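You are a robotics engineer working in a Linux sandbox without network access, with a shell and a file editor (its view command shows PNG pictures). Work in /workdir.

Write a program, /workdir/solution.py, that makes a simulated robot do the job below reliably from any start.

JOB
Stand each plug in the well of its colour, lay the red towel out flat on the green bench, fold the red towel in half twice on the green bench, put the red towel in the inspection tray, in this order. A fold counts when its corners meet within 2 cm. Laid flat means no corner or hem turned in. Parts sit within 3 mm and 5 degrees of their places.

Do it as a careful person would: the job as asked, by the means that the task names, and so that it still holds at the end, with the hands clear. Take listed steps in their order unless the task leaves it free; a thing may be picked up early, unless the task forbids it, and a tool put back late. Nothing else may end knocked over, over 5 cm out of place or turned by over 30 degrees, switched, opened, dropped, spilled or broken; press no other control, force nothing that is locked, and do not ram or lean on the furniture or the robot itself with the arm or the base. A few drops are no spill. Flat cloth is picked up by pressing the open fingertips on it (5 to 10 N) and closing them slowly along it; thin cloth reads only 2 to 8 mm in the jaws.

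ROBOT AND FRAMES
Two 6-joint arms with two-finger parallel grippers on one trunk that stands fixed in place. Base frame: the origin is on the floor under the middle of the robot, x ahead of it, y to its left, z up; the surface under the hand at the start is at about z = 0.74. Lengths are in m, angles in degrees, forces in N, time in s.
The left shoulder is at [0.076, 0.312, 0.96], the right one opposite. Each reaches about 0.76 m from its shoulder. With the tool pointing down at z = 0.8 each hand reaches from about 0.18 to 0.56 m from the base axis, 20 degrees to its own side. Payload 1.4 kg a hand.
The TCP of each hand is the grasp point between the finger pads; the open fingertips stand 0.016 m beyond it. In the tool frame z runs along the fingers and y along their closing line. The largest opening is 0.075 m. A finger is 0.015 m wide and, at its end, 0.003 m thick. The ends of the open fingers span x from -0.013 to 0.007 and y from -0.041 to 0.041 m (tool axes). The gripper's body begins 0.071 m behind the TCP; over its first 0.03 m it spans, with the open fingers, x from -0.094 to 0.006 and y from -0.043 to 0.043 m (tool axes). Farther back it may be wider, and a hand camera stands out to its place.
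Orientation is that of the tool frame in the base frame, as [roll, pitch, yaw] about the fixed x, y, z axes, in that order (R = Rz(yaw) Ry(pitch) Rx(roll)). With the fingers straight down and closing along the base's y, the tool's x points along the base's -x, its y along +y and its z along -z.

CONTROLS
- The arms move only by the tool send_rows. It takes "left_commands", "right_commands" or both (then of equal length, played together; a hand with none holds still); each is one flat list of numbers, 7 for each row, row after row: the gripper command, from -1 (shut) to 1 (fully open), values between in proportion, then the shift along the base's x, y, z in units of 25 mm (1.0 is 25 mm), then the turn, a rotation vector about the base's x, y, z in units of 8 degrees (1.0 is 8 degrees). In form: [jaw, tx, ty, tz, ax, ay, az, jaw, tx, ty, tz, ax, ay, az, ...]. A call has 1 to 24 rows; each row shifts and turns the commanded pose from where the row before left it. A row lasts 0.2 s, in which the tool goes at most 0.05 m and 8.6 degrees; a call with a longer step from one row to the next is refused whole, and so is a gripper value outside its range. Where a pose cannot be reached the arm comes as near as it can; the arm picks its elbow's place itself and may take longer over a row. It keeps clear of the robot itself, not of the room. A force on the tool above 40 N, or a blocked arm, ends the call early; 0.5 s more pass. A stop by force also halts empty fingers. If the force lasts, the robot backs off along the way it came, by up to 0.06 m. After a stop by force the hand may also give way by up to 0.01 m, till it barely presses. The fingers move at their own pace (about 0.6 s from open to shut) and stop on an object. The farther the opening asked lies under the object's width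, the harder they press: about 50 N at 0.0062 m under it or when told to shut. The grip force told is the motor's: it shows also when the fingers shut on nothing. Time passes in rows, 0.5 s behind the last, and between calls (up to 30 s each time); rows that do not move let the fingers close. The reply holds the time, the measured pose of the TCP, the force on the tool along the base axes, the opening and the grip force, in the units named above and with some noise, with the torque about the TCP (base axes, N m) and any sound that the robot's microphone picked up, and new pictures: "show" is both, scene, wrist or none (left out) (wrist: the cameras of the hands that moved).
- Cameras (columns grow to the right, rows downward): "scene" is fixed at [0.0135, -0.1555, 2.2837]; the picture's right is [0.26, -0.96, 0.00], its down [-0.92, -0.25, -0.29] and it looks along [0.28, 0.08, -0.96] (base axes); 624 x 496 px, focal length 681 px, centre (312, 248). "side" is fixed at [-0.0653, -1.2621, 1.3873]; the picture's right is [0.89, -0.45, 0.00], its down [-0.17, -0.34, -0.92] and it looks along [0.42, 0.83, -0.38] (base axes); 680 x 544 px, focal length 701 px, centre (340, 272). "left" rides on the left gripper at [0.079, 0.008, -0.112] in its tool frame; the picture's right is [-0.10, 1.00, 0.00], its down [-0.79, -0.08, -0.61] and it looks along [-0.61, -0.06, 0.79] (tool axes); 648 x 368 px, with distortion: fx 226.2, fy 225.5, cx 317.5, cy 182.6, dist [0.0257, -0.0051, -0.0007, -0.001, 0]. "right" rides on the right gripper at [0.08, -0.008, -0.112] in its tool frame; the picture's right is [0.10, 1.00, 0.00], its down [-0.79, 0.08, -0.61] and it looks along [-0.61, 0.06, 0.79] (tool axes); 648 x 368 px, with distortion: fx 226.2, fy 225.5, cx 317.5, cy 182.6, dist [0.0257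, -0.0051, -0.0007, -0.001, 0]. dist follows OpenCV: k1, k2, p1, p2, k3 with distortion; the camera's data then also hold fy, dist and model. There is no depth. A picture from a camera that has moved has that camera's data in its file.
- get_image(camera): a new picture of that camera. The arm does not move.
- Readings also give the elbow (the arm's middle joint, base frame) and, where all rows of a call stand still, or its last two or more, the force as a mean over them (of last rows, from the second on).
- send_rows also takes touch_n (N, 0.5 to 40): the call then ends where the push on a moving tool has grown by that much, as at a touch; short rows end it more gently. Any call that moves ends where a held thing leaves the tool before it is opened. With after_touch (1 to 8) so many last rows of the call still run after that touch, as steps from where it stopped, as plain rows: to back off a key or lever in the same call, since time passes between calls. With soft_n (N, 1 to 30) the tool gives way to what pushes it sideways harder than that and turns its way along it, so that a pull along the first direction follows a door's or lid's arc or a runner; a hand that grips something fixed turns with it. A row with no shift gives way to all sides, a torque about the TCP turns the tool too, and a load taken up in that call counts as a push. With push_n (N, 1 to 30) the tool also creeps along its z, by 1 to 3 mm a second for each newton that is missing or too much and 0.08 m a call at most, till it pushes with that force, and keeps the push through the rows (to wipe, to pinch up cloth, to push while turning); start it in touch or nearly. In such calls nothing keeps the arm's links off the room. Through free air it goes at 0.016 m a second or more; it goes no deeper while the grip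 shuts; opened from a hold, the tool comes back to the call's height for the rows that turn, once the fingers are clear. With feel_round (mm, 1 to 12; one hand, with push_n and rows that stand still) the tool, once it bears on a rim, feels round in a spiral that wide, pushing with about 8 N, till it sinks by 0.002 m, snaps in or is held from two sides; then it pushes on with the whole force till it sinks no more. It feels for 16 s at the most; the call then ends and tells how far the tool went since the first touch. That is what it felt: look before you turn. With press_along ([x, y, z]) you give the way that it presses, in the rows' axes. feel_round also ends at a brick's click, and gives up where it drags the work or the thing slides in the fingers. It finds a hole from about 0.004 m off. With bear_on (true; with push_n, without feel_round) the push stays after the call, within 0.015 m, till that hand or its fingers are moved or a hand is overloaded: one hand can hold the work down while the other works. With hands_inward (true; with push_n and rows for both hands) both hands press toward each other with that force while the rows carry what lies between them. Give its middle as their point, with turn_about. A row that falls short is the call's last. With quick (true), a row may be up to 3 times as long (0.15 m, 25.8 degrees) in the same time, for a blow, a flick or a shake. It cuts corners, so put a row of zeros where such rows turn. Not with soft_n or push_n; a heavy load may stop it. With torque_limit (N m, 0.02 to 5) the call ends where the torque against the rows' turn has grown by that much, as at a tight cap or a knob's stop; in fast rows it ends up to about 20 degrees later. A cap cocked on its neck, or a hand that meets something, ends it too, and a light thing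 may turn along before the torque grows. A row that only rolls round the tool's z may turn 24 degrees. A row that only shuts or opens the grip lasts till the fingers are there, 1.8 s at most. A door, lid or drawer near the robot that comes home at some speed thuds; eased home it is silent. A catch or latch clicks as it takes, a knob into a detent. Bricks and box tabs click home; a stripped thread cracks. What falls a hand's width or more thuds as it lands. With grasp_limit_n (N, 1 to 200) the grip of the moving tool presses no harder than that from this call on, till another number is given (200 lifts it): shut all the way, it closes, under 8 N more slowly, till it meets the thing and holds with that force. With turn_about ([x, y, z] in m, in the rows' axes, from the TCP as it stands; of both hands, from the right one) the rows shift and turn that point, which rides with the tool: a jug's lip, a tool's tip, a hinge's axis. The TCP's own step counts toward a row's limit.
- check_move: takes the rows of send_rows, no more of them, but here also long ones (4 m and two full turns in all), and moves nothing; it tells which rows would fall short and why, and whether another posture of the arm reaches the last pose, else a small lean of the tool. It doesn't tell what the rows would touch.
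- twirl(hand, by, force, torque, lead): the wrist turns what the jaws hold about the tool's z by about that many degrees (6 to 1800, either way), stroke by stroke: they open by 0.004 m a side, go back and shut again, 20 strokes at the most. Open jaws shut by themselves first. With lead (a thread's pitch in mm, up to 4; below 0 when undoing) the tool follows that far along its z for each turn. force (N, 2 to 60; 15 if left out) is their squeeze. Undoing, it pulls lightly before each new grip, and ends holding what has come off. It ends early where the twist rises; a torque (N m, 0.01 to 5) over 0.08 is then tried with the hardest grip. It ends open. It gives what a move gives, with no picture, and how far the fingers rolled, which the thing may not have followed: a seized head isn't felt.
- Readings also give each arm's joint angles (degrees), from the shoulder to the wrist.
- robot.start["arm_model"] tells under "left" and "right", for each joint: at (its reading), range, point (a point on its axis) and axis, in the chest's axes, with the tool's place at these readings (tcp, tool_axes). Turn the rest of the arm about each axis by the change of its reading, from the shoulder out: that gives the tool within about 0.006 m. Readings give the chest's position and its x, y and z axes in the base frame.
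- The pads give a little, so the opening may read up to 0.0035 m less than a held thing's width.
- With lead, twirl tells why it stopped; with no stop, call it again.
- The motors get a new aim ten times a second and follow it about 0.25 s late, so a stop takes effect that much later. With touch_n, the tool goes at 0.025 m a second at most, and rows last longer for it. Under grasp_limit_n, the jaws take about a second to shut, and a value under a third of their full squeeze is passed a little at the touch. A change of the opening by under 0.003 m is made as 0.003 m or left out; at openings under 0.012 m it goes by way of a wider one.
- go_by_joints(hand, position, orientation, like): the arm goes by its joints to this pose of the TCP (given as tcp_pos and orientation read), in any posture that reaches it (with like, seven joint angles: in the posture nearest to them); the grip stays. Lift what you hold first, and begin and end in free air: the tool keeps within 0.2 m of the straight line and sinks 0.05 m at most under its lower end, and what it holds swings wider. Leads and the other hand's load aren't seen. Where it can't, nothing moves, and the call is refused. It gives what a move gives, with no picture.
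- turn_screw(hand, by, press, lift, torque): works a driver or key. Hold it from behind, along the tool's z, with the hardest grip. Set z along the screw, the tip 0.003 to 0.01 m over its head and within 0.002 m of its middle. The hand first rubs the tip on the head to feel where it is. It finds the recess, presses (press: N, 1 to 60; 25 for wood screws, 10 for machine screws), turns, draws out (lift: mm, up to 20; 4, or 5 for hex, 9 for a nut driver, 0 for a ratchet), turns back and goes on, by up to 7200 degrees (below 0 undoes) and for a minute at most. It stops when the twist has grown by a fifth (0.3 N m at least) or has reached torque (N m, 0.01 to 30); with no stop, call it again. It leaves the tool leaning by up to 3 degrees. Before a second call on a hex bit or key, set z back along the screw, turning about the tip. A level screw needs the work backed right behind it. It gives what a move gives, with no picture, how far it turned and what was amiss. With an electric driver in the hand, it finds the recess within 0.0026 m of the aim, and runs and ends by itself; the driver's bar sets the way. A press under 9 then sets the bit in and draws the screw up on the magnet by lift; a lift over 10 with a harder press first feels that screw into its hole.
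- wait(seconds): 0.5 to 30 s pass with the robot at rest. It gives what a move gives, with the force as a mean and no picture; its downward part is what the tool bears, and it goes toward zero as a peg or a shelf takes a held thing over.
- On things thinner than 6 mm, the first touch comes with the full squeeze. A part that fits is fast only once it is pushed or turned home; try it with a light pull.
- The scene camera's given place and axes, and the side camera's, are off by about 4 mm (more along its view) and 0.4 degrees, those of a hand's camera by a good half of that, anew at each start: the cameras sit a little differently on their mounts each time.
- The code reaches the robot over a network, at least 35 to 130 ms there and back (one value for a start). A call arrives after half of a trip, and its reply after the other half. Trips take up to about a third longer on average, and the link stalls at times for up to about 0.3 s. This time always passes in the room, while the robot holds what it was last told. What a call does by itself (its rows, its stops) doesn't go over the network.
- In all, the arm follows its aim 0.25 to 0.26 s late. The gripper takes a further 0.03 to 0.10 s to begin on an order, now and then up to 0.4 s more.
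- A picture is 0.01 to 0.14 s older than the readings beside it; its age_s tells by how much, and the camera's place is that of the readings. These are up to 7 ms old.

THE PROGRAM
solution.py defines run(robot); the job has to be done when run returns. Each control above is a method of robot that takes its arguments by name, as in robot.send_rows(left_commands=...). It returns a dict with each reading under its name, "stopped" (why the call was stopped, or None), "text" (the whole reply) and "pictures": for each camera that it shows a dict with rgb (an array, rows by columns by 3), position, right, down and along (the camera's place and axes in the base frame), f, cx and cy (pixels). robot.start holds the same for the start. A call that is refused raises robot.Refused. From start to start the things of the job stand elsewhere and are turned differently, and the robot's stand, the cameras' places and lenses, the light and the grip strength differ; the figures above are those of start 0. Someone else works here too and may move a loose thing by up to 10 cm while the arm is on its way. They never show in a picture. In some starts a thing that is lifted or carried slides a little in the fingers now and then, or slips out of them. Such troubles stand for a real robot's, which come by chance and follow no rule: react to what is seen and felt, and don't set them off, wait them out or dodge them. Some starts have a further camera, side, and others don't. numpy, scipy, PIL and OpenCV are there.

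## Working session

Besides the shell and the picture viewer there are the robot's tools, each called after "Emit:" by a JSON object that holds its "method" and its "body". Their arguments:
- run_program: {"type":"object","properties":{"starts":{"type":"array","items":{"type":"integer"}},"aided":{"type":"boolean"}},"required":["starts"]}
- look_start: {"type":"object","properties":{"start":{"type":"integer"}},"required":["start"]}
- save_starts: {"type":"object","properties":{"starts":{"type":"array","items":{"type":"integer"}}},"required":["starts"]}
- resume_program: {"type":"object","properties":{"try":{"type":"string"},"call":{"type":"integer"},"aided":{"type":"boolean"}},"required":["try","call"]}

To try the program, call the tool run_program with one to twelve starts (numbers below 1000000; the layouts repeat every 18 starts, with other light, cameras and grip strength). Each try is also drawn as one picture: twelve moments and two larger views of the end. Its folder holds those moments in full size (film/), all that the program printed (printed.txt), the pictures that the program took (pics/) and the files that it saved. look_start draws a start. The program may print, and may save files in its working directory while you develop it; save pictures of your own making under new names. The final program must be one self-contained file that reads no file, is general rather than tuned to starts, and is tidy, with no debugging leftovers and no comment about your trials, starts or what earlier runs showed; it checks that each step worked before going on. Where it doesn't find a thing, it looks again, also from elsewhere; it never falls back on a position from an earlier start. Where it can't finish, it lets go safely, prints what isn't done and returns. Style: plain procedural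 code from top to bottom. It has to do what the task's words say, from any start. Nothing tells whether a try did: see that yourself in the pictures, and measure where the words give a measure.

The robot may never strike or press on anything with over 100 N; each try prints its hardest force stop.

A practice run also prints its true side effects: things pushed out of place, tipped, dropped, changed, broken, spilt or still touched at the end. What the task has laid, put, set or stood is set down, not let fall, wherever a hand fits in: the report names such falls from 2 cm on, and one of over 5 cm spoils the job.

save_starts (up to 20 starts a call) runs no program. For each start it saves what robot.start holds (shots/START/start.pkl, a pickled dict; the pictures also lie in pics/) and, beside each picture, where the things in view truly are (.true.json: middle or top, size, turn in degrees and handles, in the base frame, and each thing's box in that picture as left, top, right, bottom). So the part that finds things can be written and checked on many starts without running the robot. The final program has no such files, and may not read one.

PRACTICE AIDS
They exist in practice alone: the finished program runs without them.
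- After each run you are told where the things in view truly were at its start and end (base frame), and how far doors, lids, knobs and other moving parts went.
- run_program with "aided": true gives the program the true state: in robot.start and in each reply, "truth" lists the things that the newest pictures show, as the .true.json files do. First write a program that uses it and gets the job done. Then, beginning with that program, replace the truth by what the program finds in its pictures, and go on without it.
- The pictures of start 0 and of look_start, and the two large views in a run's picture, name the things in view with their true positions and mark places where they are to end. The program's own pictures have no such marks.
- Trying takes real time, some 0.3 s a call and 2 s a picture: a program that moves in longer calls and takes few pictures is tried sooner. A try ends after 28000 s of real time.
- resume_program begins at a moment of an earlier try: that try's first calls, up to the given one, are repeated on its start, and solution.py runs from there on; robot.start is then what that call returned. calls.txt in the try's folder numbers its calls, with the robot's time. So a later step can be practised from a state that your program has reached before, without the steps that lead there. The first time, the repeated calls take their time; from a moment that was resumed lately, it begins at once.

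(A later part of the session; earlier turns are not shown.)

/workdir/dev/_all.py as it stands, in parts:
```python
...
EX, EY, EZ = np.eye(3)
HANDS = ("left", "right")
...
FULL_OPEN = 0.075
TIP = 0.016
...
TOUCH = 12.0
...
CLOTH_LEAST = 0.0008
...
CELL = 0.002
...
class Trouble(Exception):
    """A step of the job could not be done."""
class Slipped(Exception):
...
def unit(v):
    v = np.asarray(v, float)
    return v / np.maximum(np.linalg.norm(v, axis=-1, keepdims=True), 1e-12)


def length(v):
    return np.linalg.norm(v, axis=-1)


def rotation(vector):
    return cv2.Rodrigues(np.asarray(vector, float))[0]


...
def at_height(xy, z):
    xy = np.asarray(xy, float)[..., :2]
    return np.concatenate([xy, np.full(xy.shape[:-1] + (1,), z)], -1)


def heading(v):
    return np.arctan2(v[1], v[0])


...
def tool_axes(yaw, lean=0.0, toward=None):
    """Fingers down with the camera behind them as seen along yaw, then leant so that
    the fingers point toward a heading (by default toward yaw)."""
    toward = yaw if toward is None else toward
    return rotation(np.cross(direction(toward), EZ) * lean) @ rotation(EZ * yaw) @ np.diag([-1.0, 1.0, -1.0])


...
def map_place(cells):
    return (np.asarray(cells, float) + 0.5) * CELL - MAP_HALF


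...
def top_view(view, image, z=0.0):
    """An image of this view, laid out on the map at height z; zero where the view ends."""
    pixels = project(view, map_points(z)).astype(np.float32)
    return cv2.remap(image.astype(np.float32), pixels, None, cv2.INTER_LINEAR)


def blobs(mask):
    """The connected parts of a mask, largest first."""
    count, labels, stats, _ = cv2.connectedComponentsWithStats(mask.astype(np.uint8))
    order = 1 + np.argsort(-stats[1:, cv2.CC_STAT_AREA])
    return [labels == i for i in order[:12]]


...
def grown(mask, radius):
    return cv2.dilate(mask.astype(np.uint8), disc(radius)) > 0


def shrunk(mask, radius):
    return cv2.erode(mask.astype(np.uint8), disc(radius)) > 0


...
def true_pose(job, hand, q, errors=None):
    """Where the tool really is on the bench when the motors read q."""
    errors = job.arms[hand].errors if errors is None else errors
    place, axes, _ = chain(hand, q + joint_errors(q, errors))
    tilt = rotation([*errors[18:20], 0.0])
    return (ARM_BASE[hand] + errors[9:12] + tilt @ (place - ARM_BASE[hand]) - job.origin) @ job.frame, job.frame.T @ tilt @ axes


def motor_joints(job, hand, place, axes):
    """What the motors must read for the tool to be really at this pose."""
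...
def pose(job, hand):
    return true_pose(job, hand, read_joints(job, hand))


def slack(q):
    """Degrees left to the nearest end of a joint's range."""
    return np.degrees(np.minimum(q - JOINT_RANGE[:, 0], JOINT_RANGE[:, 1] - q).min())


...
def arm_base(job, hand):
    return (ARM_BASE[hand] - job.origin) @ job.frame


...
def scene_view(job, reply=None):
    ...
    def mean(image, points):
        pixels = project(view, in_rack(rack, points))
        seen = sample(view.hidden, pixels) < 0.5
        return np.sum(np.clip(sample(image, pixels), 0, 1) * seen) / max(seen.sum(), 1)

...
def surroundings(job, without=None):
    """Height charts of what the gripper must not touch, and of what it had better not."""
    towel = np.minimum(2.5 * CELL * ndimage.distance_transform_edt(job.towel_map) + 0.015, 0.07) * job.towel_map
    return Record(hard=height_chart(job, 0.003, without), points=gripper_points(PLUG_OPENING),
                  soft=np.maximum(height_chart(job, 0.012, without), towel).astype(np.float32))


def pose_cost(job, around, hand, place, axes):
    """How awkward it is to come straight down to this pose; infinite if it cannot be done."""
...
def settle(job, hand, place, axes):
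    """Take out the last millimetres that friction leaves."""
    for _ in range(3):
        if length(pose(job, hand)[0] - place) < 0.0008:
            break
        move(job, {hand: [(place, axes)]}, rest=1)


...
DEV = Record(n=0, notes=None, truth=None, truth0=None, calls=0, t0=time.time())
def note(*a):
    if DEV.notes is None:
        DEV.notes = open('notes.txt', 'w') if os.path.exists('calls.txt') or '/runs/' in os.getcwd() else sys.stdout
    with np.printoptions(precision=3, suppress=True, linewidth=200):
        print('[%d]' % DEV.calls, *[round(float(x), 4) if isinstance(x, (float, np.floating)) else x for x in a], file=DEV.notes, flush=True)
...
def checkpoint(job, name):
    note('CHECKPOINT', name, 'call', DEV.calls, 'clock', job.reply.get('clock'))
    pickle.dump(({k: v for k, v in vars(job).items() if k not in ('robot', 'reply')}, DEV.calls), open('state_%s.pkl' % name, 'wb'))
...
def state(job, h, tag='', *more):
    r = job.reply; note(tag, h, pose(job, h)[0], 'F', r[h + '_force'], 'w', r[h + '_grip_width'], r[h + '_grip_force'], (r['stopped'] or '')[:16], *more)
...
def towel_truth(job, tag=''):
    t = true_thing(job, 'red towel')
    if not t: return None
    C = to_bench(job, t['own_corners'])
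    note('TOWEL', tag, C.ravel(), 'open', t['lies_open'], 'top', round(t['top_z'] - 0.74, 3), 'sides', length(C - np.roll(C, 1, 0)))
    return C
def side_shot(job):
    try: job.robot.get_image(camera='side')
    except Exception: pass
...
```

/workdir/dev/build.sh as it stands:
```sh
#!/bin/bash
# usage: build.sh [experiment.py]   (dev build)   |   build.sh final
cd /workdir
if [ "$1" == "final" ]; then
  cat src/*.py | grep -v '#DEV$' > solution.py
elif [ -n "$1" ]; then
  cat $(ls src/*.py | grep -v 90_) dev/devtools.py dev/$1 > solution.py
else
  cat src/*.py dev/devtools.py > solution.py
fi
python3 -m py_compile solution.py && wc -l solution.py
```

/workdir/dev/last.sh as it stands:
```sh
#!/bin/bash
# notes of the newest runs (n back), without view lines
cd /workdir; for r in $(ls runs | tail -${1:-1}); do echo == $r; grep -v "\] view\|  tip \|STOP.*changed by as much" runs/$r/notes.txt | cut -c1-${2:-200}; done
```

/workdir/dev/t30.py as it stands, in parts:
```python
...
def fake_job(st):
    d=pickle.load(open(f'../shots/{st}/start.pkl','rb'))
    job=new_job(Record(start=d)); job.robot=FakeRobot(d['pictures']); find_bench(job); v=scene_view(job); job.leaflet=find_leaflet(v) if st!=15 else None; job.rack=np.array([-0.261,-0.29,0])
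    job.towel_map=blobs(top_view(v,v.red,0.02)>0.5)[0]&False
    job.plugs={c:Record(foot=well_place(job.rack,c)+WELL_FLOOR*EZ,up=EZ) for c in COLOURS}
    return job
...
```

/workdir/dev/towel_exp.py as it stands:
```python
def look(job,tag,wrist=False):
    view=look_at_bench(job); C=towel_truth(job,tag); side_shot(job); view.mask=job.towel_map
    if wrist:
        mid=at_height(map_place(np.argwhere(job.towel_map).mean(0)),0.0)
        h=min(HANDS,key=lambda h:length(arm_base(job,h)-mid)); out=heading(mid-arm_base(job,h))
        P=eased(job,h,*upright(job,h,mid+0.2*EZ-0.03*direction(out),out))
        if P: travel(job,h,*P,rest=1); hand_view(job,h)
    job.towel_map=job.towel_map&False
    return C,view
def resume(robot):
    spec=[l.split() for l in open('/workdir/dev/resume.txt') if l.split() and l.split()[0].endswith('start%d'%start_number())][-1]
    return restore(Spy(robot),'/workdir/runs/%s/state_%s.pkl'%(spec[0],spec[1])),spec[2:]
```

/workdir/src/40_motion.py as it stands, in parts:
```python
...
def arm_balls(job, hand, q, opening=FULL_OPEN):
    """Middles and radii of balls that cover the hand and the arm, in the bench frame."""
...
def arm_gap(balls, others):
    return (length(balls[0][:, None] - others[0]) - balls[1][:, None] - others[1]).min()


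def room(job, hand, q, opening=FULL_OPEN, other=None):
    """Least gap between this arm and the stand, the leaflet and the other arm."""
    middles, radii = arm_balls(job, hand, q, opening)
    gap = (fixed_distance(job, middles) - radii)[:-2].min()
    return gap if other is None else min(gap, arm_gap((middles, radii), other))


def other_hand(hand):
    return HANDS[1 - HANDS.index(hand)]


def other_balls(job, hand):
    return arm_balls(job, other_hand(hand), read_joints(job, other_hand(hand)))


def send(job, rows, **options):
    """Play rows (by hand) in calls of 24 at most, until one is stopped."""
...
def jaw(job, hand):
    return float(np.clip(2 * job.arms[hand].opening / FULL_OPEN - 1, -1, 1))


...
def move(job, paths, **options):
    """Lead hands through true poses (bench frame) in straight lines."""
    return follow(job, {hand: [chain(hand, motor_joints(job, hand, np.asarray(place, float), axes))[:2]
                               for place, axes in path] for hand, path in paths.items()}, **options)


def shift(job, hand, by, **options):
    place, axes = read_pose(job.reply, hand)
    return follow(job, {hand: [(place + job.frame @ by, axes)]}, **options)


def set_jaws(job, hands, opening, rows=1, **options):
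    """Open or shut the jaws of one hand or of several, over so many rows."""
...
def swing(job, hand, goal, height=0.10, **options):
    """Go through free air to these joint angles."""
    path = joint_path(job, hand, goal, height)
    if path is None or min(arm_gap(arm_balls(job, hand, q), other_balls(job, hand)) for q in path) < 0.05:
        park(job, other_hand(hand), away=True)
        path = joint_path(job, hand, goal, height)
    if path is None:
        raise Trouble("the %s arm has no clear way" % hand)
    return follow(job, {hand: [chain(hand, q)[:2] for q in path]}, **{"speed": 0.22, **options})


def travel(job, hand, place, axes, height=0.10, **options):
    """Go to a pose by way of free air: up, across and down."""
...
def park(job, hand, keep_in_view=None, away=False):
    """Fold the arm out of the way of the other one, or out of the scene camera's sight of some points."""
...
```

Emit:
{"method": "resume_program", "body": {"try": "008_start14", "call": 271, "aided": true}}

```text
start 14: the program ran to its end; ended at 470 s after 29 calls; force stops 0; side effects: kt towel is still touched; picture: runs/013_start14/film.png
truly, at the start (base frame, m): white setting plug middle [0.573, 0.45, 0.768], turned -61.0 degrees; yellow setting plug middle [0.393, 0.391, 0.768], turned 35.0 degrees; orange setting plug middle [0.748, 0.447, 0.768], turned -49.0 degrees; green setting plug middle [0.485, 0.511, 0.768], turned 53.0 degrees; blue setting plug middle [0.414, 0.507, 0.768], turned -133.0 degrees; black setting plug middle [0.387, 0.579, 0.768], turned -151.0 degrees; red towel middle [0.317, 0.253, 0.76], its own corners [[0.342, 0.247, 0.741], [0.431, 0.2, 0.761], [0.242, 0.265, 0.741], [0.265, 0.336, 0.741]], 23% lying open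; green bench top [0.548, 0.17, 0.74], turned -90.0 degrees; inspection tray top [0.447, -0.12, 0.744], turned -90.0 degrees; inspection tray middle [0.408, -0.12, 0.752], turned -90.0 degrees
truly, at the end (base frame, m): white setting plug middle [0.294, -0.018, 0.776], turned 73.0 degrees; yellow setting plug middle [0.294, -0.058, 0.776], turned -40.0 degrees; orange setting plug middle [0.294, -0.098, 0.776], turned -149.0 degrees; green setting plug middle [0.294, -0.138, 0.776], turned 130.0 degrees; blue setting plug middle [0.294, -0.178, 0.776], turned 165.0 degrees; black setting plug middle [0.294, -0.218, 0.776], turned 105.0 degrees; red towel middle [0.4, 0.404, 1.113], its own corners [[0.452, 0.356, 1.101], [0.413, 0.396, 1.316], [0.407, 0.333, 0.988], [0.422, 0.442, 0.908]], 10% lying open; green bench top [0.548, 0.17, 0.74], turned -90.0 degrees; inspection tray top [0.447, -0.12, 0.744], turned -90.0 degrees
```

```bash
cd /workdir; dev/last.sh 1 600; python3 dev/tw.py 1 side 5 250
```

```text
== 013_start14
[273] TOWEL start [-0.206  0.077  0.001 -0.117  0.03   0.021 -0.306  0.095  0.001 -0.283  0.166  0.001] open 0.23 top 0.074 sides [0.118 0.103 0.201 0.075]
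[274] {'name': 'red towel', 'centre': [0.317, 0.253, 0.76], 'corners': [[0.193, 0.226, 0.748], [0.431, 0.2, 0.761], [0.381, 0.31, 0.746], [0.238, 0.353, 0.758]], 'top_z': 0.814, 'own_corners': [[0.342, 0.247, 0.741], [0.431, 0.2, 0.761], [0.242, 0.265, 0.741], [0.265, 0.336, 0.741]], 'lies_open': 0.23}
[281] pressed left [-0.143  0.042  0.016] F [-1.6, -0.2, 9.5] w 0.0498 0.1  [ 0.845 -0.763 -0.076]
[282] STOP stopped in row 2 (left hand): the held thing left the tool; the commanded pose is now the measured one
[283] pinched left [-0.143  0.042  0.017] F [-0.4, 0.1, 1.6] w 0.0033 50.9  [ 1.331 -0.865  1.014]
[284] has cloth left [-0.144  0.042  0.026] F [-0.8, 0.4, -1.0] w 0.0033 51.4  True
[286] hung below [ 0.171 -0.045  0.284  0.361] off [0.045 0.021 0.063 0.05 ] w 0.0033
[288] jerk [0, 0, 0.08] 2 0 below [ 0.171 -0.045  0.283  0.361] off [0.044 0.02  0.066 0.056] w 0.0033
[290] jerk [0, 0, 0.14] 2 0 below [ 0.171 -0.045  0.283  0.361] off [0.042 0.022 0.064 0.054] w 0.0033
[292] jerk [0, 0, 0.14] 2 1 below [ 0.173 -0.044  0.284  0.362] off [0.042 0.021 0.064 0.056] w 0.0033
[294] jerk [0, 0.1, 0] 3 0 below [ 0.179 -0.044  0.287  0.354] off [0.017 0.021 0.059 0.098] w 0.0033
[296] jerk [0, 0.14, 0] 2 1 below [ 0.173 -0.045  0.286  0.361] off [0.038 0.022 0.066 0.075] w 0.0033
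[298] jerk [0.1, 0, 0] 3 0 below [ 0.171 -0.044  0.286  0.365] off [0.044 0.023 0.065 0.037] w 0.0033
[300] jerk [0, 0, 0.14] 3 0 below [ 0.171 -0.044  0.284  0.364] off [0.044 0.023 0.069 0.047] w 0.0033
9
```

View /workdir/dev/a.png

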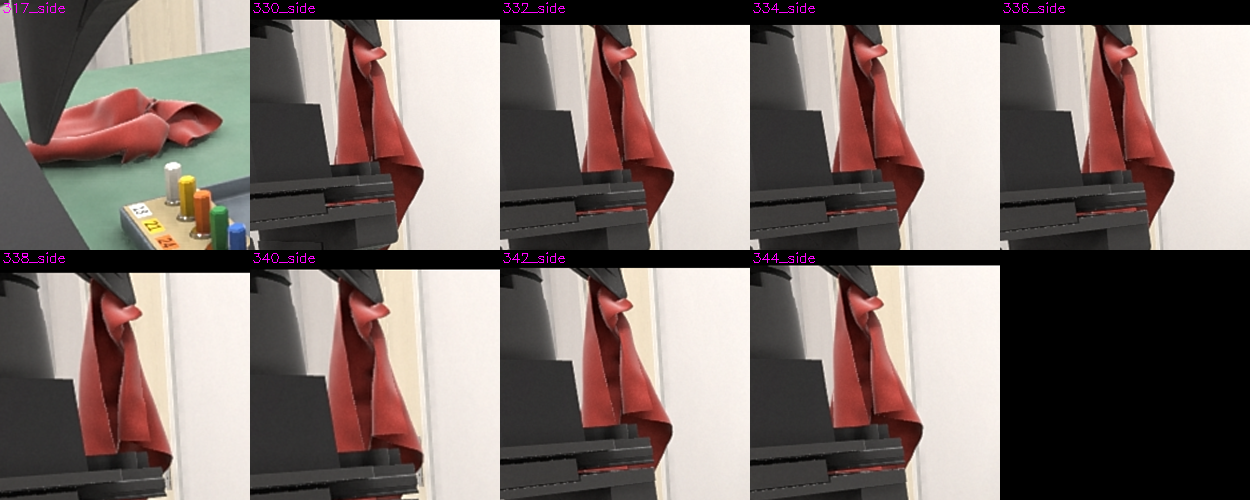

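```bash
cd /workdir/dev; cat > t32.py <<'EOF'
from t30 import *
for st in range(18):
    job=fake_job(st); L=job.leaflet
    T=json.load(open(glob.glob(f'../shots/{st}/pics/*scene.true.json')[0])); T=T if isinstance(T,list) else T.get('things',T)
    t=[x for x in T if x['name']=='red towel'][0]; C=(np.array(t['own_corners'])-job.origin)@job.frame
    print(st,'L',arm_base(job,'left')[:2],'R',arm_base(job,'right')[:2],'leaf',L and (L.foot[:2],round(np.degrees(heading(L.axes[:,1]))-90),round(L.half,3)),'towel',((np.array(t['centre'])-job.origin)@job.frame)[:2],t['lies_open'],'maxside',length(C-np.roll(C,1,0)).max().round(2),'cam',job.scene.place)
EOF
python3 t32.py 2>&1 | cut -c1-220
```

```text
0 L [-0.481  0.33 ] R [-0.484 -0.27 ] leaf (array([ 0.103, -0.043]), 6, 0.215) towel [-0.176  0.127] 0.23 maxside 0.19 cam [-0.53  -0.126  1.552]
1 L [-0.476  0.334] R [-0.475 -0.266] leaf (array([ 0.093, -0.083]), 10, 0.215) towel [-0.208  0.08 ] 0.27 maxside 0.21 cam [ 0.106 -0.064  1.28 ]
2 L [-0.489  0.428] R [-0.486 -0.172] leaf (array([ 0.063, -0.008]), -2, 0.215) towel [-0.198  0.135] 0.24 maxside 0.2 cam [-0.407 -0.054  1.191]
3 L [-0.488  0.329] R [-0.491 -0.271] leaf (array([0.054, 0.036]), 2, 0.215) towel [-0.191  0.072] 0.19 maxside 0.18 cam [-0.174 -0.148  1.281]
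4 L [-0.535  0.485] R [-0.535 -0.115] leaf (array([ 0.103, -0.061]), -9, 0.215) towel [-0.144  0.085] 0.26 maxside 0.22 cam [-0.423  0.049  1.217]
5 L [-0.533  0.487] R [-0.537 -0.113] leaf (array([ 0.103, -0.082]), -8, 0.215) towel [-0.133  0.097] 0.21 maxside 0.21 cam [-0.387  0.046  1.267]
6 L [-0.432  0.376] R [-0.434 -0.224] leaf (array([0.101, 0.006]), 8, 0.215) towel [-0.192  0.139] 0.23 maxside 0.2 cam [-0.383 -0.208  1.168]
7 L [-0.538  0.185] R [-0.538 -0.415] leaf (array([0.107, 0.04 ]), 4, 0.215) towel [-0.131  0.141] 0.21 maxside 0.19 cam [ 0.025 -0.321  1.171]
8 L [-0.537  0.385] R [-0.54  -0.215] leaf (array([ 0.091, -0.08 ]), 2, 0.215) towel [-0.143  0.084] 0.22 maxside 0.18 cam [-0.478  0.117  1.194]
9 L [-0.536  0.277] R [-0.532 -0.323] leaf (array([0.125, 0.006]), 5, 0.215) towel [-0.148  0.075] 0.27 maxside 0.18 cam [-0.151 -0.057  1.22 ]
10 L [-0.531  0.28 ] R [-0.534 -0.32 ] leaf (array([ 0.077, -0.12 ]), 3, 0.215) towel [-0.116  0.136] 0.24 maxside 0.19 cam [-0.481 -0.205  1.197]
11 L [-0.531  0.336] R [-0.529 -0.264] leaf (array([0.136, 0.033]), 5, 0.215) towel [-0.18   0.115] 0.25 maxside 0.19 cam [-0.598  0.162  1.503]
12 L [-0.535  0.38 ] R [-0.535 -0.22 ] leaf (array([ 0.091, -0.021]), -11, 0.215) towel [-0.159  0.141] 0.28 maxside 0.2 cam [-0.44  -0.122  1.244]
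13 L [-0.477  0.335] R [-0.476 -0.265] leaf (array([ 0.096, -0.113]), 10, 0.215) towel [-0.186  0.109] 0.25 maxside 0.2 cam [-0.533 -0.083  1.498]
14 L [-0.482  0.12 ] R [-0.479 -0.48 ] leaf (array([ 0.114, -0.03 ]), 1, 0.215) towel [-0.225  0.074] 0.23 maxside 0.2 cam [-0.516 -0.275  1.46 ]
15 L [-0.82   0.283] R [-0.398 -0.143] leaf None towel [-0.212  0.08 ] 0.24 maxside 0.19 cam [-0.527 -0.099  1.281]
16 L [-0.541  0.388] R [-0.539 -0.212] leaf (array([ 0.069, -0.126]), 5, 0.215) towel [-0.124  0.135] 0.19 maxside 0.2 cam [0.11  0.392 1.185]
17 L [-0.593  0.427] R [-0.593 -0.173] leaf (array([ 0.052, -0.032]), -1, 0.215) towel [-0.227  0.082] 0.2 maxside 0.17 cam [-0.442  0.016  1.212]
```

```bash
cd /workdir; python3 - <<'EOF'
import re
p='src/40_motion.py'; s=open(p).read()
s=s.replace('''    if path is None or min(arm_gap(arm_balls(job, hand, q), other_balls(job, hand)) for q in path) < 0.05:
        park(job, other_hand(hand), away=True)
''','''    tight = path is None or min(arm_gap(arm_balls(job, hand, q), other_balls(job, hand)) for q in path) < 0.05
    if tight and not is_holding(job, other_hand(hand)):
        park(job, other_hand(hand), away=True)
''')
s=s.replace('''def other_balls(job, hand):''','''def is_holding(job, hand):
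    return job.arms[hand].least_width > 0


def other_balls(job, hand):''')
open(p,'w').write(s)
EOF
cat > src/70_cloth_moves.py <<'EOF'


# ---------------------------------------------------------------- handling cloth

def wrapped(angle):
    return (angle + np.pi) % (2 * np.pi) - np.pi


def tip(job, hand):
    place, axes = pose(job, hand)
    return place + TIP * axes[:, 2]


def tool_yaw(axes):
    return heading(axes[:, 1]) - np.pi / 2


def ground_place(point, axes):
    """Where the TCP is when the lowest part of the fingertips is at this point."""
    return point - axes @ [np.interp(axes[2, 0], [-0.15, 0.15], [0.006, -0.010]), 0, TIP]


def pinch_holds(job, around, hand, spans):
    """Ways for a hand to pinch cloth, the best first. Each span gives the places of the outer and the inner fingertip
    and a cost; the inner one stays put as the jaws close."""
    holds = []
    for (outer, inner, extra), side in itertools.product(spans, (-90, 90)):
        yaw, middle, ways = heading(inner - outer) + np.radians(side), (outer + inner) / 2, []
        for lean in (0, 12, 24, 36, 46, 54, -15, -30):
            axes = tool_axes(yaw, np.radians(lean))
            cost = pose_cost(job, around, hand, ground_place(middle + 0.003 * EZ, axes), axes) + (lean / 18) ** 2 + extra
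            ways.append(Record(cost=cost, hand=hand, outer=outer, point=inner, yaw=yaw, axes=axes))
        holds.append(min(ways, key=lambda way: way.cost))
    return sorted((hold for hold in holds if hold.cost < np.inf), key=lambda hold: hold.cost)


def pinch(job, hold, force=8):
    """Press the open fingertips on the cloth and close them slowly along it. True if they have some."""
    hand, axes, arm = hold.hand, hold.axes, job.arms[hold.hand]
    place, inward = ground_place((hold.outer + hold.point) / 2, axes), job.frame @ unit(hold.point - hold.outer)
    arm.opening = length(hold.point - hold.outer)
    travel(job, hand, place + 0.03 * EZ, axes, rest=1)
    settle(job, hand, place + 0.03 * EZ, axes)
    move(job, {hand: [(place + 0.001 * EZ, axes)]}, speed=0.04, touch_n=TOUCH)
    press = {"push_n": force, "press_along": [0, 0, -1]}
    send(job, {hand: [[jaw(job, hand), 0, 0, 0, 0, 0, 0]] * 4}, **press)
    state(job, hand, "pressed", (pose(job, hand)[0] - place) * 1000)  #DEV
    for _ in range(4):
        width = job.reply[hand + "_grip_width"]
        widths = np.r_[np.arange(width - 0.006, 0.008, -0.006), 0, 0]
        steps = -np.diff(np.r_[width, widths]) / 2
        if send(job, {hand: [[2 * to / FULL_OPEN - 1, *inward * step / 0.025, 0, 0, 0] for to, step in zip(widths, steps)]}, **press):
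            break
    set_jaws(job, hand, 0.0)
    state(job, hand, "pinched", (pose(job, hand)[0] - ground_place(hold.point, axes)) * 1000)  #DEV
    shift(job, hand, 0.012 * EZ, speed=0.05, rest=1)
    return has_cloth(job, hand)


def has_cloth(job, hand):
    held = job.reply[hand + "_grip_width"] > CLOTH_LEAST
    job.arms[hand].least_width = CLOTH_LEAST / 2 if held else -1.0
    state(job, hand, "has cloth", held)  #DEV
    return held


def eased(job, hand, point, axes):
    """The pose with the fingertips at this point, leant from these axes no more than the arm's reach asks; or None."""
    across = np.cross(direction(heading(point - arm_base(job, hand))), EZ)
    for lean in sorted(range(-72, 125, 4), key=abs):
        leant = rotation(across * np.radians(lean)) @ axes
        q = motor_joints(job, hand, point - TIP * leant[:, 2], leant)
        if slack(q) > 4 and room(job, hand, q, 0.01) > 0.008:
            return point - TIP * leant[:, 2], leant
    return None


def upright(job, hand, point, yaw=None):
    """A key for tip_paths: the fingers point down at this point, and are turned as near to a yaw as the wrist allows."""
    out = heading(point - arm_base(job, hand))
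    return np.asarray(point, float), tool_axes(out if yaw is None else out + np.clip(wrapped(yaw - out), -1.9, 1.9))


def tip_paths(job, keys, starts=None):
    """Poses that lead the fingertips of hands in step and in straight lines through keys (a point and the wanted axes);
    None if that cannot be done."""
    stops = {}
    for hand in keys:
        poses = [starts[hand] if starts else pose(job, hand)] + [eased(job, hand, *key) for key in keys[hand]]
        if any(stop is None for stop in poses):
            return None
        stops[hand] = np.array([np.r_[place + TIP * axes[:, 2], motor_joints(job, hand, place, axes)] for place, axes in poses])
    spans = np.max([np.maximum(length(steps[:, :3]) / 0.029, np.abs(steps[:, 3:]).max(1) / 0.13)
                    for steps in (np.diff(rows, axis=0) for rows in stops.values())], 0)
    paths = {hand: [eased(job, hand, row[:3], true_pose(job, hand, row[3:])[1])
                    for a, b, span in zip(rows, rows[1:], spans) for row in np.linspace(a, b, 2 + int(span))[1:]]
             for hand, rows in stops.items()}
    if any(step is None for path in paths.values() for step in path):
        return None
    for steps in zip(*paths.values()):
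        balls = [arm_balls(job, hand, motor_joints(job, hand, *step), 0.01) for hand, step in zip(paths, steps)]
        if len(balls) == 2 and arm_gap(*balls) < 0.003:
            return None
    return paths


def lead(job, keys, **options):
    paths = tip_paths(job, keys)
    if paths is None:
        raise Trouble("the towel cannot be led that way")
    return move(job, paths, **options)


def let_go(job, hands):
    """Open the jaws gently and rise clear of the cloth."""
    set_jaws(job, hands, 0.03, rows=3)
    poses = {hand: pose(job, hand) for hand in hands}
    move(job, {hand: [(place + 0.03 * EZ, axes), (place + 0.09 * EZ, axes)] for hand, (place, axes) in poses.items()}, speed=0.08)
EOF
cat > src/72_outline.py <<'EOF'


# ---------------------------------------------------------------- the towel's outline

def towel_in(view, z=0.004):
    """What a view shows of the towel: the places that it covers, its outline (anticlockwise), middle and area; or None."""
    red = (top_view(view, view.red, z) > 0.5) & (top_view(view, view.hidden, z) < 0.5)
    parts = blobs(grown(shrunk(grown(red, 1), 2), 1))
    if not parts or parts[0].sum() * CELL ** 2 < 0.002:
        return None
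    covered = ndimage.binary_fill_holes(parts[0])
    points = at_height(map_place(np.argwhere(covered)), 0.0)
    border = cv2.findContours(covered.astype(np.uint8), cv2.RETR_EXTERNAL, cv2.CHAIN_APPROX_NONE)[0][0][:, 0, ::-1]
    return Record(points=points, outline=at_height(map_place(border), 0.0), middle=points.mean(0), area=len(points) * CELL ** 2)


def corner_near(towel, end):
    """A tip of the outline, the way inward from it, and the angle that the towel fills round it."""
    near = towel.points[length(towel.points - end) < 0.045]
    return Record(tip=end, inward=unit(near.mean(0) - end), angle=2 * len(near) * CELL ** 2 / 0.045 ** 2)


def outermost(towel, outward):
    out = towel.outline @ outward
    end = towel.outline[np.argmax(out)]
    return corner_near(towel, towel.outline[(out > out.max() - 0.002) & (length(towel.outline - end) < 0.01)].mean(0))


def outline_corners(towel):
    """The tips of the outline, anticlockwise."""
    corners = []
    for corner in sorted((outermost(towel, direction(angle)) for angle in np.radians(np.arange(0, 360, 15))), key=lambda corner: corner.angle):
        if all(length(corner.tip - other.tip) > 0.035 for other in corners):
            corners.append(corner)
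    return sorted(corners, key=lambda corner: heading(corner.tip - towel.middle))


def hems(towel):
    """Pairs of tips that may be the two ends of one side of the towel, with the towel on the left of the way from
    the first to the second; the likeliest first."""
    found = []
    for first, second in itertools.permutations(outline_corners(towel), 2):
        span, along = length(second.tip - first.tip), unit(second.tip - first.tip)
        beyond = np.max((towel.outline - first.tip) @ np.cross(along, EZ))
        chord = np.linspace(first.tip, second.tip, 12)
        wavy = length(chord[:, None] - towel.outline).min(1).max()
        if 0.24 < span < 0.38 and beyond < 0.035 and wavy < 0.045:
            blunt = sum((max(np.degrees(corner.angle) - 105, 0) / 15) ** 2 + (max(75 - np.degrees(corner.angle), 0) / 30) ** 2
                        for corner in (first, second))
            found.append(Record(cost=blunt + (max(0.295 - span, 0) / 0.02) ** 2 + (max(beyond, wavy) / 0.025) ** 2, ends=(first, second)))
    return sorted(found, key=lambda hem: hem.cost)
EOF
cat > src/74_spread.py <<'EOF'


# ---------------------------------------------------------------- spreading the towel

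PINCH = 0.04


def corner_holds(job, around, hand, corner, turns=(0, -22, 22, -45, 45)):
    """Ways to pinch the towel at a corner, with both fingertips on it."""
    spans = []
    for turn in np.radians(turns):
        outer = corner.tip + 0.021 * rotation(-EZ * turn / 3) @ corner.inward
        spans.append((outer, outer + PINCH * rotation(EZ * turn) @ corner.inward, 0.0))
    return pinch_holds(job, around, hand, spans)


def between_arms(job):
    return (arm_base(job, "left") + arm_base(job, "right")) / 2


def lay_keys(job, ends, yaws, middle, depth):
    """Keys for two hands that hold the towel at two places: lift it, draw it taut between them and lay it out,
    moving toward or away from the robot so that the side that was up stays up."""
    span, turn = length(ends["left"] - ends["right"]), wrapped(np.pi / 2 - heading(ends["left"] - ends["right"]))
    way = -np.sign((rotation(EZ * turn) @ (middle - ends["left"]))[0])
    centre = np.array([-0.15, np.clip(between_arms(job)[1], span / 2 - 0.10, 0.40 - span / 2), 0.0])
    start = centre - way * (depth / 2 + 0.02) * EX
    stops = [(0, depth + 0.06, 0.99), (0, depth + 0.005, 1.0), (depth - 0.03, 0.04, 1.0), (depth + 0.02, 0.025, 1.0), (depth + 0.02, 0.006, 1.0)]
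    keys = {}
    for hand, side in zip(HANDS, (0.5, -0.5)):
        keys[hand] = [upright(job, hand, at_height(ends[hand], 0.12), yaws[hand])]
        keys[hand] += [upright(job, hand, start + [way * travelled, side * span * taut, height], yaws[hand] + turn)
                       for travelled, height, taut in stops]
    return keys, turn


def lay_out(job, middle, depth):
    keys, _ = lay_keys(job, {hand: tip(job, hand) for hand in HANDS}, {hand: tool_yaw(pose(job, hand)[1]) for hand in HANDS}, middle, depth)
    lead(job, {hand: keys[hand][:2] for hand in HANDS}, speed=0.12, rest=4)
    side_shot(job); towel_truth(job, "hanging"); [state(job, hand, "taut") for hand in HANDS]  #DEV
    lead(job, {hand: keys[hand][2:] for hand in HANDS}, speed=0.10, rest=1)
    side_shot(job)  #DEV
    let_go(job, HANDS)


def plan_hem(job, towel, hem):
    """The best holds for laying the towel out by one of its sides, or None."""
    around, plans = surroundings(job), []
    for ends in (hem.ends, hem.ends[::-1]):
        choices = [corner_holds(job, around, hand, end)[:4] for hand, end in zip(HANDS, ends)]
        for holds in itertools.product(*choices):
            turn = wrapped(np.pi / 2 - heading(holds[0].point - holds[1].point))
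            twist = sum(abs(wrapped(tool_yaw(upright(job, hold.hand, np.array([-0.15, between_arms(job)[1] + side, 0]), hold.yaw + turn)[1]) - hold.yaw - turn))
                        for hold, side in zip(holds, (0.13, -0.13)))
            plans.append(Record(cost=holds[0].cost + holds[1].cost + 4 * twist + turn ** 2, holds=holds))
    for plan in sorted(plans, key=lambda plan: plan.cost)[:6]:
        holds = dict(zip(HANDS, plan.holds))
        keys, _ = lay_keys(job, {hand: holds[hand].point for hand in HANDS}, {hand: holds[hand].yaw for hand in HANDS},
                           towel.middle, length(hem.ends[0].tip - hem.ends[1].tip) - 0.03)
        if tip_paths(job, keys, {hand: (ground_place(hold.point, hold.axes), hold.axes) for hand, hold in holds.items()}):
            return plan
    return None


def lay_by_hem(job, towel, hem, plan):
    if all(pinch(job, hold) for hold in plan.holds):
        lay_out(job, towel.middle, length(hem.ends[0].tip - hem.ends[1].tip) - 0.03)
    else:
        let_go(job, HANDS)


def plan_drag(job, towel):
    """Where to take the towel with one hand, and keys to hang it up and draw it out along the bench; or None."""
    around, plans = surroundings(job), []
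    for hand, start, way in (("left", -0.08, 1), ("right", 0.36, -1)):
        for shorter in (0.0, 0.06, 0.12):
            keys = [upright(job, hand, np.array([-0.16, start + way * (shorter + travelled), height]))
                    for travelled, height in ((0, 0.52), (0, 0.47), (0.40 - shorter, 0.08 + shorter), (0.49 - shorter, 0.05 + shorter))]
            if all(eased(job, hand, *key) for key in keys):
                effort = 5 * length(keys[0][0] - arm_base(job, hand)) + 20 * shorter
                plans += [Record(cost=hold.cost + 1.5 * corner.angle + effort, hold=hold, keys=keys, way=way)
                          for corner in outline_corners(towel) for hold in corner_holds(job, around, hand, corner)[:1]]
                break
    return min(plans, key=lambda plan: plan.cost, default=None)


def lay_by_ends(job, plan):
    """Draw the towel out from one hand. Its trailing end is a corner: take that too, and lay the towel out by the two.
    What trails then is a corner next to that one."""
    holder, catcher = plan.hold.hand, other_hand(plan.hold.hand)
    park(job, catcher, away=True)
    if not pinch(job, plan.hold):
        return let_go(job, [holder])
    lead(job, {holder: [(plan.hold.point + 0.12 * EZ, plan.hold.axes), upright(job, holder, at_height(plan.hold.point, 0.42)), plan.keys[0]]}, rest=4)
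    lead(job, {holder: plan.keys[1:]}, speed=0.12, rest=1)
    towel = towel_in(scene_view(job))
    towel_truth(job, "dragged")  #DEV
    holds = corner_holds(job, surroundings(job), catcher, outermost(towel, -plan.way * EY)) if towel else []
    if holds and pinch(job, holds[0]):
        lay_out(job, tip(job, "left") + EX, 0.25)
    else:
        let_go(job, HANDS)
EOF
cat > dev/t5_body.py <<'EOF'
def nearest(C,p):
    d=length((C-p)[:,:2]); return int(np.argmin(d)),round(float(d.min()),3)
def run(robot):
    job,args=resume(robot)
    fresh=not args
    for k in range(int(args[0]) if args else 4):
        C,view=look(job,'look%d'%k); checkpoint(job,'s%d'%k); towel=towel_in(view); H=hems(towel)
        note('area',towel.area,'hems',[(round(h.cost,1),round(length(h.ends[0].tip-h.ends[1].tip),3),[(nearest(C,e.tip),round(np.degrees(e.angle))) for e in h.ends]) for h in H[:3]])
        plans=[(h,plan_hem(job,towel,h)) for h in H[:4] if h.cost<6 and not fresh]; plans=[p for p in plans if p[1]]
        try:
            if plans:
                h,p=min(plans,key=lambda e:2*e[0].cost+e[1].cost); note('BY HEM',h.cost,p.cost,[(x.point,round(np.degrees(x.yaw)),round(np.degrees(np.arccos(-x.axes[2,2])))) for x in p.holds])
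                lay_by_hem(job,towel,h,p)
            else:
                p=plan_drag(job,towel); note('DRAG',p.hold.hand,p.hold.point); lay_by_ends(job,p)
        except Slipped as e:
            note('SLIPPED',e); let_go(job,HANDS)
        fresh=False
    look(job,'end'); checkpoint(job,'end')
EOF
cat dev/towel_exp.py dev/t5_body.py > dev/exp_t5.py; dev/build.sh exp_t5.py
```

```text
1882 solution.py
```

Emit:
{"method": "resume_program", "body": {"try": "008_start0", "call": 294, "aided": true}}

```text
start 0: the program ran to its end; ended at 682 s after 102 calls; force stops 2, the hardest at 40 N; side effects: none; picture: runs/014_start0/film.png
truly, at the start (base frame, m): white setting plug middle [0.318, 0.309, 0.768], turned -30.0 degrees; yellow setting plug middle [0.687, 0.296, 0.768], turned -27.0 degrees; orange setting plug middle [0.59, 0.326, 0.768], turned -151.0 degrees; green setting plug middle [0.267, 0.227, 0.768], turned 3.0 degrees; blue setting plug middle [0.408, 0.246, 0.768], turned -118.0 degrees; black setting plug middle [0.359, 0.365, 0.768], turned 67.0 degrees; red towel middle [0.366, 0.099, 0.758], its own corners [[0.391, 0.105, 0.741], [0.464, 0.021, 0.759], [0.309, 0.124, 0.751], [0.295, 0.215, 0.741]], 23% lying open; green bench top [0.548, -0.03, 0.74], turned -90.0 degrees; inspection tray top [0.447, -0.32, 0.744], turned -90.0 degrees; inspection tray middle [0.408, -0.32, 0.752], turned -90.0 degrees; inspection leaflet middle [0.744, -0.063, 0.873], turned -84.0 degrees
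truly, at the end (base frame, m): white setting plug middle [0.294, -0.218, 0.776], turned -135.0 degrees; yellow setting plug middle [0.294, -0.258, 0.776], turned -31.0 degrees; orange setting plug middle [0.294, -0.298, 0.776], turned 150.0 degrees; green setting plug middle [0.294, -0.338, 0.776], turned -14.0 degrees; blue setting plug middle [0.294, -0.378, 0.776], turned 136.0 degrees; black setting plug middle [0.294, -0.418, 0.776], turned -107.0 degrees; red towel middle [0.426, -0.013, 0.747], its own corners [[0.372, -0.152, 0.741], [0.555, -0.159, 0.741], [0.564, 0.15, 0.761], [0.243, 0.142, 0.746]], 78% lying open; green bench top [0.548, -0.03, 0.74], turned -90.0 degrees; inspection tray top [0.447, -0.32, 0.744], turned -90.0 degrees; inspection leaflet middle [0.744, -0.063, 0.873], turned -84.0 degrees; inspection tray middle [0.408, -0.32, 0.752], turned -90.0 degrees
```

```bash
cd /workdir; dev/last.sh 1 260; python3 dev/tw.py 1 side,scene 6 230
```

```text
== 014_start0
[296] TOWEL look0 [-0.157  0.135  0.001 -0.084  0.051  0.019 -0.239  0.154  0.011 -0.253  0.245  0.001] open 0.23 top 0.064 sides [0.146 0.113 0.186 0.093]
[297] CHECKPOINT s0 call 297 clock 493.9
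[297] area 0.0262 hems []
[297] DRAG left [-0.24   0.188  0.   ]
[303] pressed left [-0.239  0.208  0.018] F [1.2, 0.0, 10.2] w 0.0394 0.0  [-0.746  0.234  2.229]
[305] pinched left [-0.244  0.196  0.019] F [2.3, 1.4, 8.3] w 0.0043 17.0  [-1.94   7.547  2.942]
[306] has cloth left [-0.242  0.192  0.026] F [1.6, 0.3, -0.2] w 0.0039 16.4  True
[312] TOWEL dragged [-0.188  0.152  0.005 -0.221  0.017  0.004 -0.129  0.217  0.001 -0.178  0.409  0.037] open 0.38 top 0.063 sides [0.259 0.139 0.22  0.201]
[318] pressed right [-0.235  0.053  0.017] F [-0.2, -1.3, 9.7] w 0.0398 0.1  [ 0.405 -1.065  0.543]
[320] pinched right [-0.243  0.064  0.017] F [-0.5, -3.3, 9.1] w 0.0031 9.1  [ 2.899 -6.894  1.129]
[321] has cloth right [-0.244  0.066  0.021] F [0.4, 0.1, -0.9] w 0.0027 8.5  True
[324] TOWEL hanging [ 0.054  0.039  0.157 -0.002 -0.129  0.293  0.062  0.052  0.092 -0.013  0.249  0.289] open 0.24 top 0.331 sides [0.257 0.223 0.278 0.289]
[324] taut left [-0.012  0.254  0.324] F [-2.4, 1.0, -1.6] w 0.0035 14.1 
[324] taut right [-0.014 -0.096  0.328] F [-3.8, -2.3, -2.4] w 0.0027 8.5 
[332] TOWEL look1 [-0.096  0.04   0.003 -0.29  -0.15   0.009 -0.035  0.059  0.008 -0.282  0.263  0.001] open 0.45 top 0.03 sides [0.29  0.272 0.33  0.32 ]
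[333] CHECKPOINT s1 call 333 clock 575.9
[333] area 0.0522 hems [(np.float64(0.3), np.float64(0.317), [((1, 0.013), 71), ((2, 0.004), 91)]), (np.float64(0.9), np.float64(0.32), [((2, 0.004), 91), ((3, 0.006), 77)]), (np.float64(1.6), np.float64(0.294), [((2, 0.004), 91), ((3, 0.029), 123)])]
[333] BY HEM 0.2573 2.2626 [(array([-0.097,  0.07 ,  0.   ]), 250, 0), (array([-0.262, -0.082,  0.   ]), -24, 15)]
[340] pressed left [-0.078  0.065  0.018] F [-2.1, 2.4, 8.0] w 0.0394 0.2  [-0.602  0.027  2.121]
[342] pinched left [-0.088  0.07   0.018] F [2.4, -2.6, 9.7] w 0.0 2.7  [ 7.787 -2.226  1.708]
[343] has cloth left [-0.096  0.073  0.023] F [3.6, -3.1, -2.1] w 0.0 2.9  False
[348] TOWEL look2 [-0.092  0.04   0.003 -0.286 -0.149  0.009 -0.035  0.061  0.013 -0.277  0.262  0.001] open 0.45 top 0.029 sides [0.289 0.271 0.327 0.315]
[349] CHECKPOINT s2 call 349 clock 602.3
[349] area 0.0525 hems [(np.float64(0.4), np.float64(0.317), [((1, 0.013), 71), ((2, 0.002), 95)]), (np.float64(0.8), np.float64(0.317), [((2, 0.002), 95), ((3, 0.005), 81)]), (np.float64(2.8), np.float64(0.29), [((2, 0.002), 95), ((3, 0.03), 129)])]
[349] BY HEM 0.3578 2.1502 [(array([-0.093,  0.072,  0.   ]), 251, 0), (array([-0.239, -0.104,  0.   ]), 109, 0)]
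[356] pressed left [-0.074  0.069  0.018] F [1.1, -1.9, 9.9] w 0.0402 0.1  [-0.741  1.615  1.865]
[358] pinched left [-0.086  0.074  0.018] F [2.0, -2.9, 8.8] w 0.0 1.3  [6.722 0.116 1.911]
[359] has cloth left [-0.092  0.077  0.022] F [1.4, -1.8, -1.0] w 0.0 0.1  False
[364] TOWEL look3 [-0.086  0.039  0.003 -0.283 -0.149  0.009 -0.029  0.062  0.01  -0.272  0.261  0.001] open 0.45 top 0.029 sides [0.29  0.272 0.33  0.314]
[365] CHECKPOINT s3 call 365 clock 628.4
[365] area 0.0526 hems [(np.float64(0.4), np.float64(0.318), [((1, 0.013), 70), ((2, 0.002), 99)]), (np.float64(0.8), np.float64(0.316), [((2, 0.002), 99), ((3, 0.006), 79)]), (np.float64(26.9), np.float64(0.277), [((2, 0.042), 180), ((3, 0.006), 79)])]
[365] BY HEM 0.4198 1.4287 [(array([-0.089,  0.073,  0.   ]), 251, 0), (array([-0.24 , -0.091,  0.   ]), -48, 0)]
[372] pressed left [-0.07   0.07   0.018] F [-1.8, 0.4, 9.4] w 0.0402 0.1  [0.008 1.626 1.864]
[374] pinched left [-0.08   0.074  0.018] F [3.1, -1.9, 9.2] w 0.002 16.2  [ 8.943 -0.915  1.934]
[375] has cloth left [-0.086  0.077  0.022] F [1.5, -0.8, -1.1] w 0.002 16.8  True
[380] pressed right [-0.257 -0.103  0.017] F [-1.3, -0.7, 9.0] w 0.0398 0.1  [-0.887 -0.625  1.45 ]
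[382] pinched right [-0.248 -0.093  0.018] F [-1.7, -2.1, 10.3] w 0.0031 38.1  [-6.502 -3.183  1.591]
[383] has cloth right [-0.243 -0.091  0.027] F [1.6, 0.7, -1.5] w 0.0031 38.0  True
[386] TOWEL hanging [-0.194 -0.073  0.078 -0.282 -0.116  0.344 -0.301  0.157  0.361 -0.303  0.18   0.054] open 0.16 top 0.373 sides [0.277 0.283 0.274 0.308]
[386] taut left [-0.317  0.146  0.362] F [1.5, -0.2, -1.4] w 0.0016 16.1 
[386] taut right [-0.315 -0.089  0.361] F [0.2, -0.6, -1.2] w 0.0031 37.5 
[392] STOP stopped in row 3 (right hand): the force on the tool passed its limit at 40 N (the readings are from after the
[394] STOP stopped in row 1 (right hand): the force on the tool passed its limit at 40 N (the readings are from after the
[395] TOWEL end [-0.176 -0.122  0.001  0.007 -0.129  0.001  0.016  0.18   0.021 -0.305  0.172  0.006] open 0.78 top 0.04 sides [0.321 0.183 0.31  0.321]
[396] CHECKPOINT end call 396 clock 681.6
16
```

View /workdir/dev/a.png

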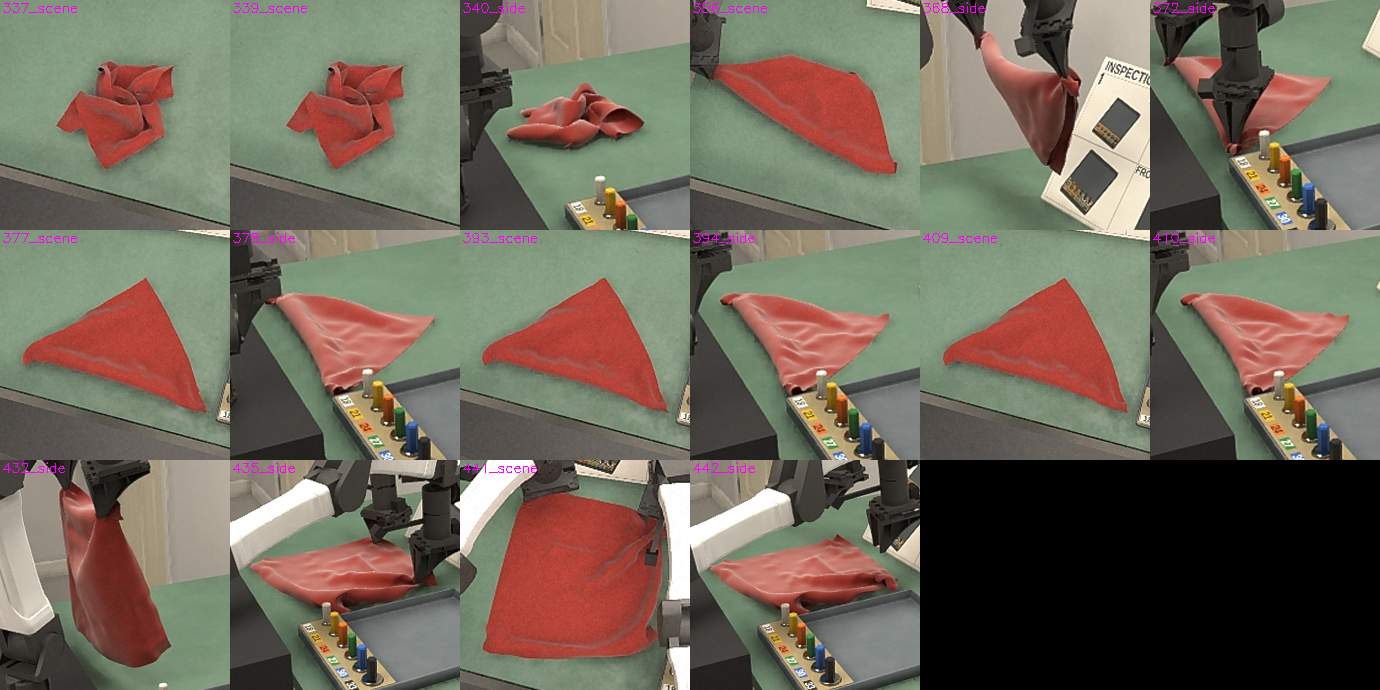

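```bash
cd /workdir/runs/014_start0; ls | head -20; sed -n '372,396p' calls.txt | cut -c1-330; ls film
```

```text
calls.txt
film
film.png
notes.txt
pics
printed.txt
solution.py
state_end.pkl
state_s0.pkl
state_s1.pkl
state_s2.pkl
state_s3.pkl
v
372 641.9 s send_rows
373 643.9 s send_rows
374 644.7 s send_rows
375 645.8 s send_rows
376 649.6 s send_rows
377 651.0 s send_rows
378 651.9 s send_rows
379 653.6 s send_rows
380 655.0 s send_rows
381 657.0 s send_rows
382 657.7 s send_rows
383 658.9 s send_rows
384 664.3 s send_rows
385 667.2 s send_rows
386 667.3 s get_image
387 672.7 s send_rows
388 675.5 s send_rows
389 675.5 s get_image
390 677.1 s send_rows
391 678.8 s send_rows
392 680.1 s send_rows
393 680.9 s send_rows
394 681.6 s send_rows
395 681.6 s get_image
396 681.8 s get_image
00_0s.png
01_42s.png
02_68s.png
03_106s.png
04_156s.png
05_203s.png
06_282s.png
07_351s.png
08_487s.png
09_576s.png
10_628s.png
11_682s.png
```

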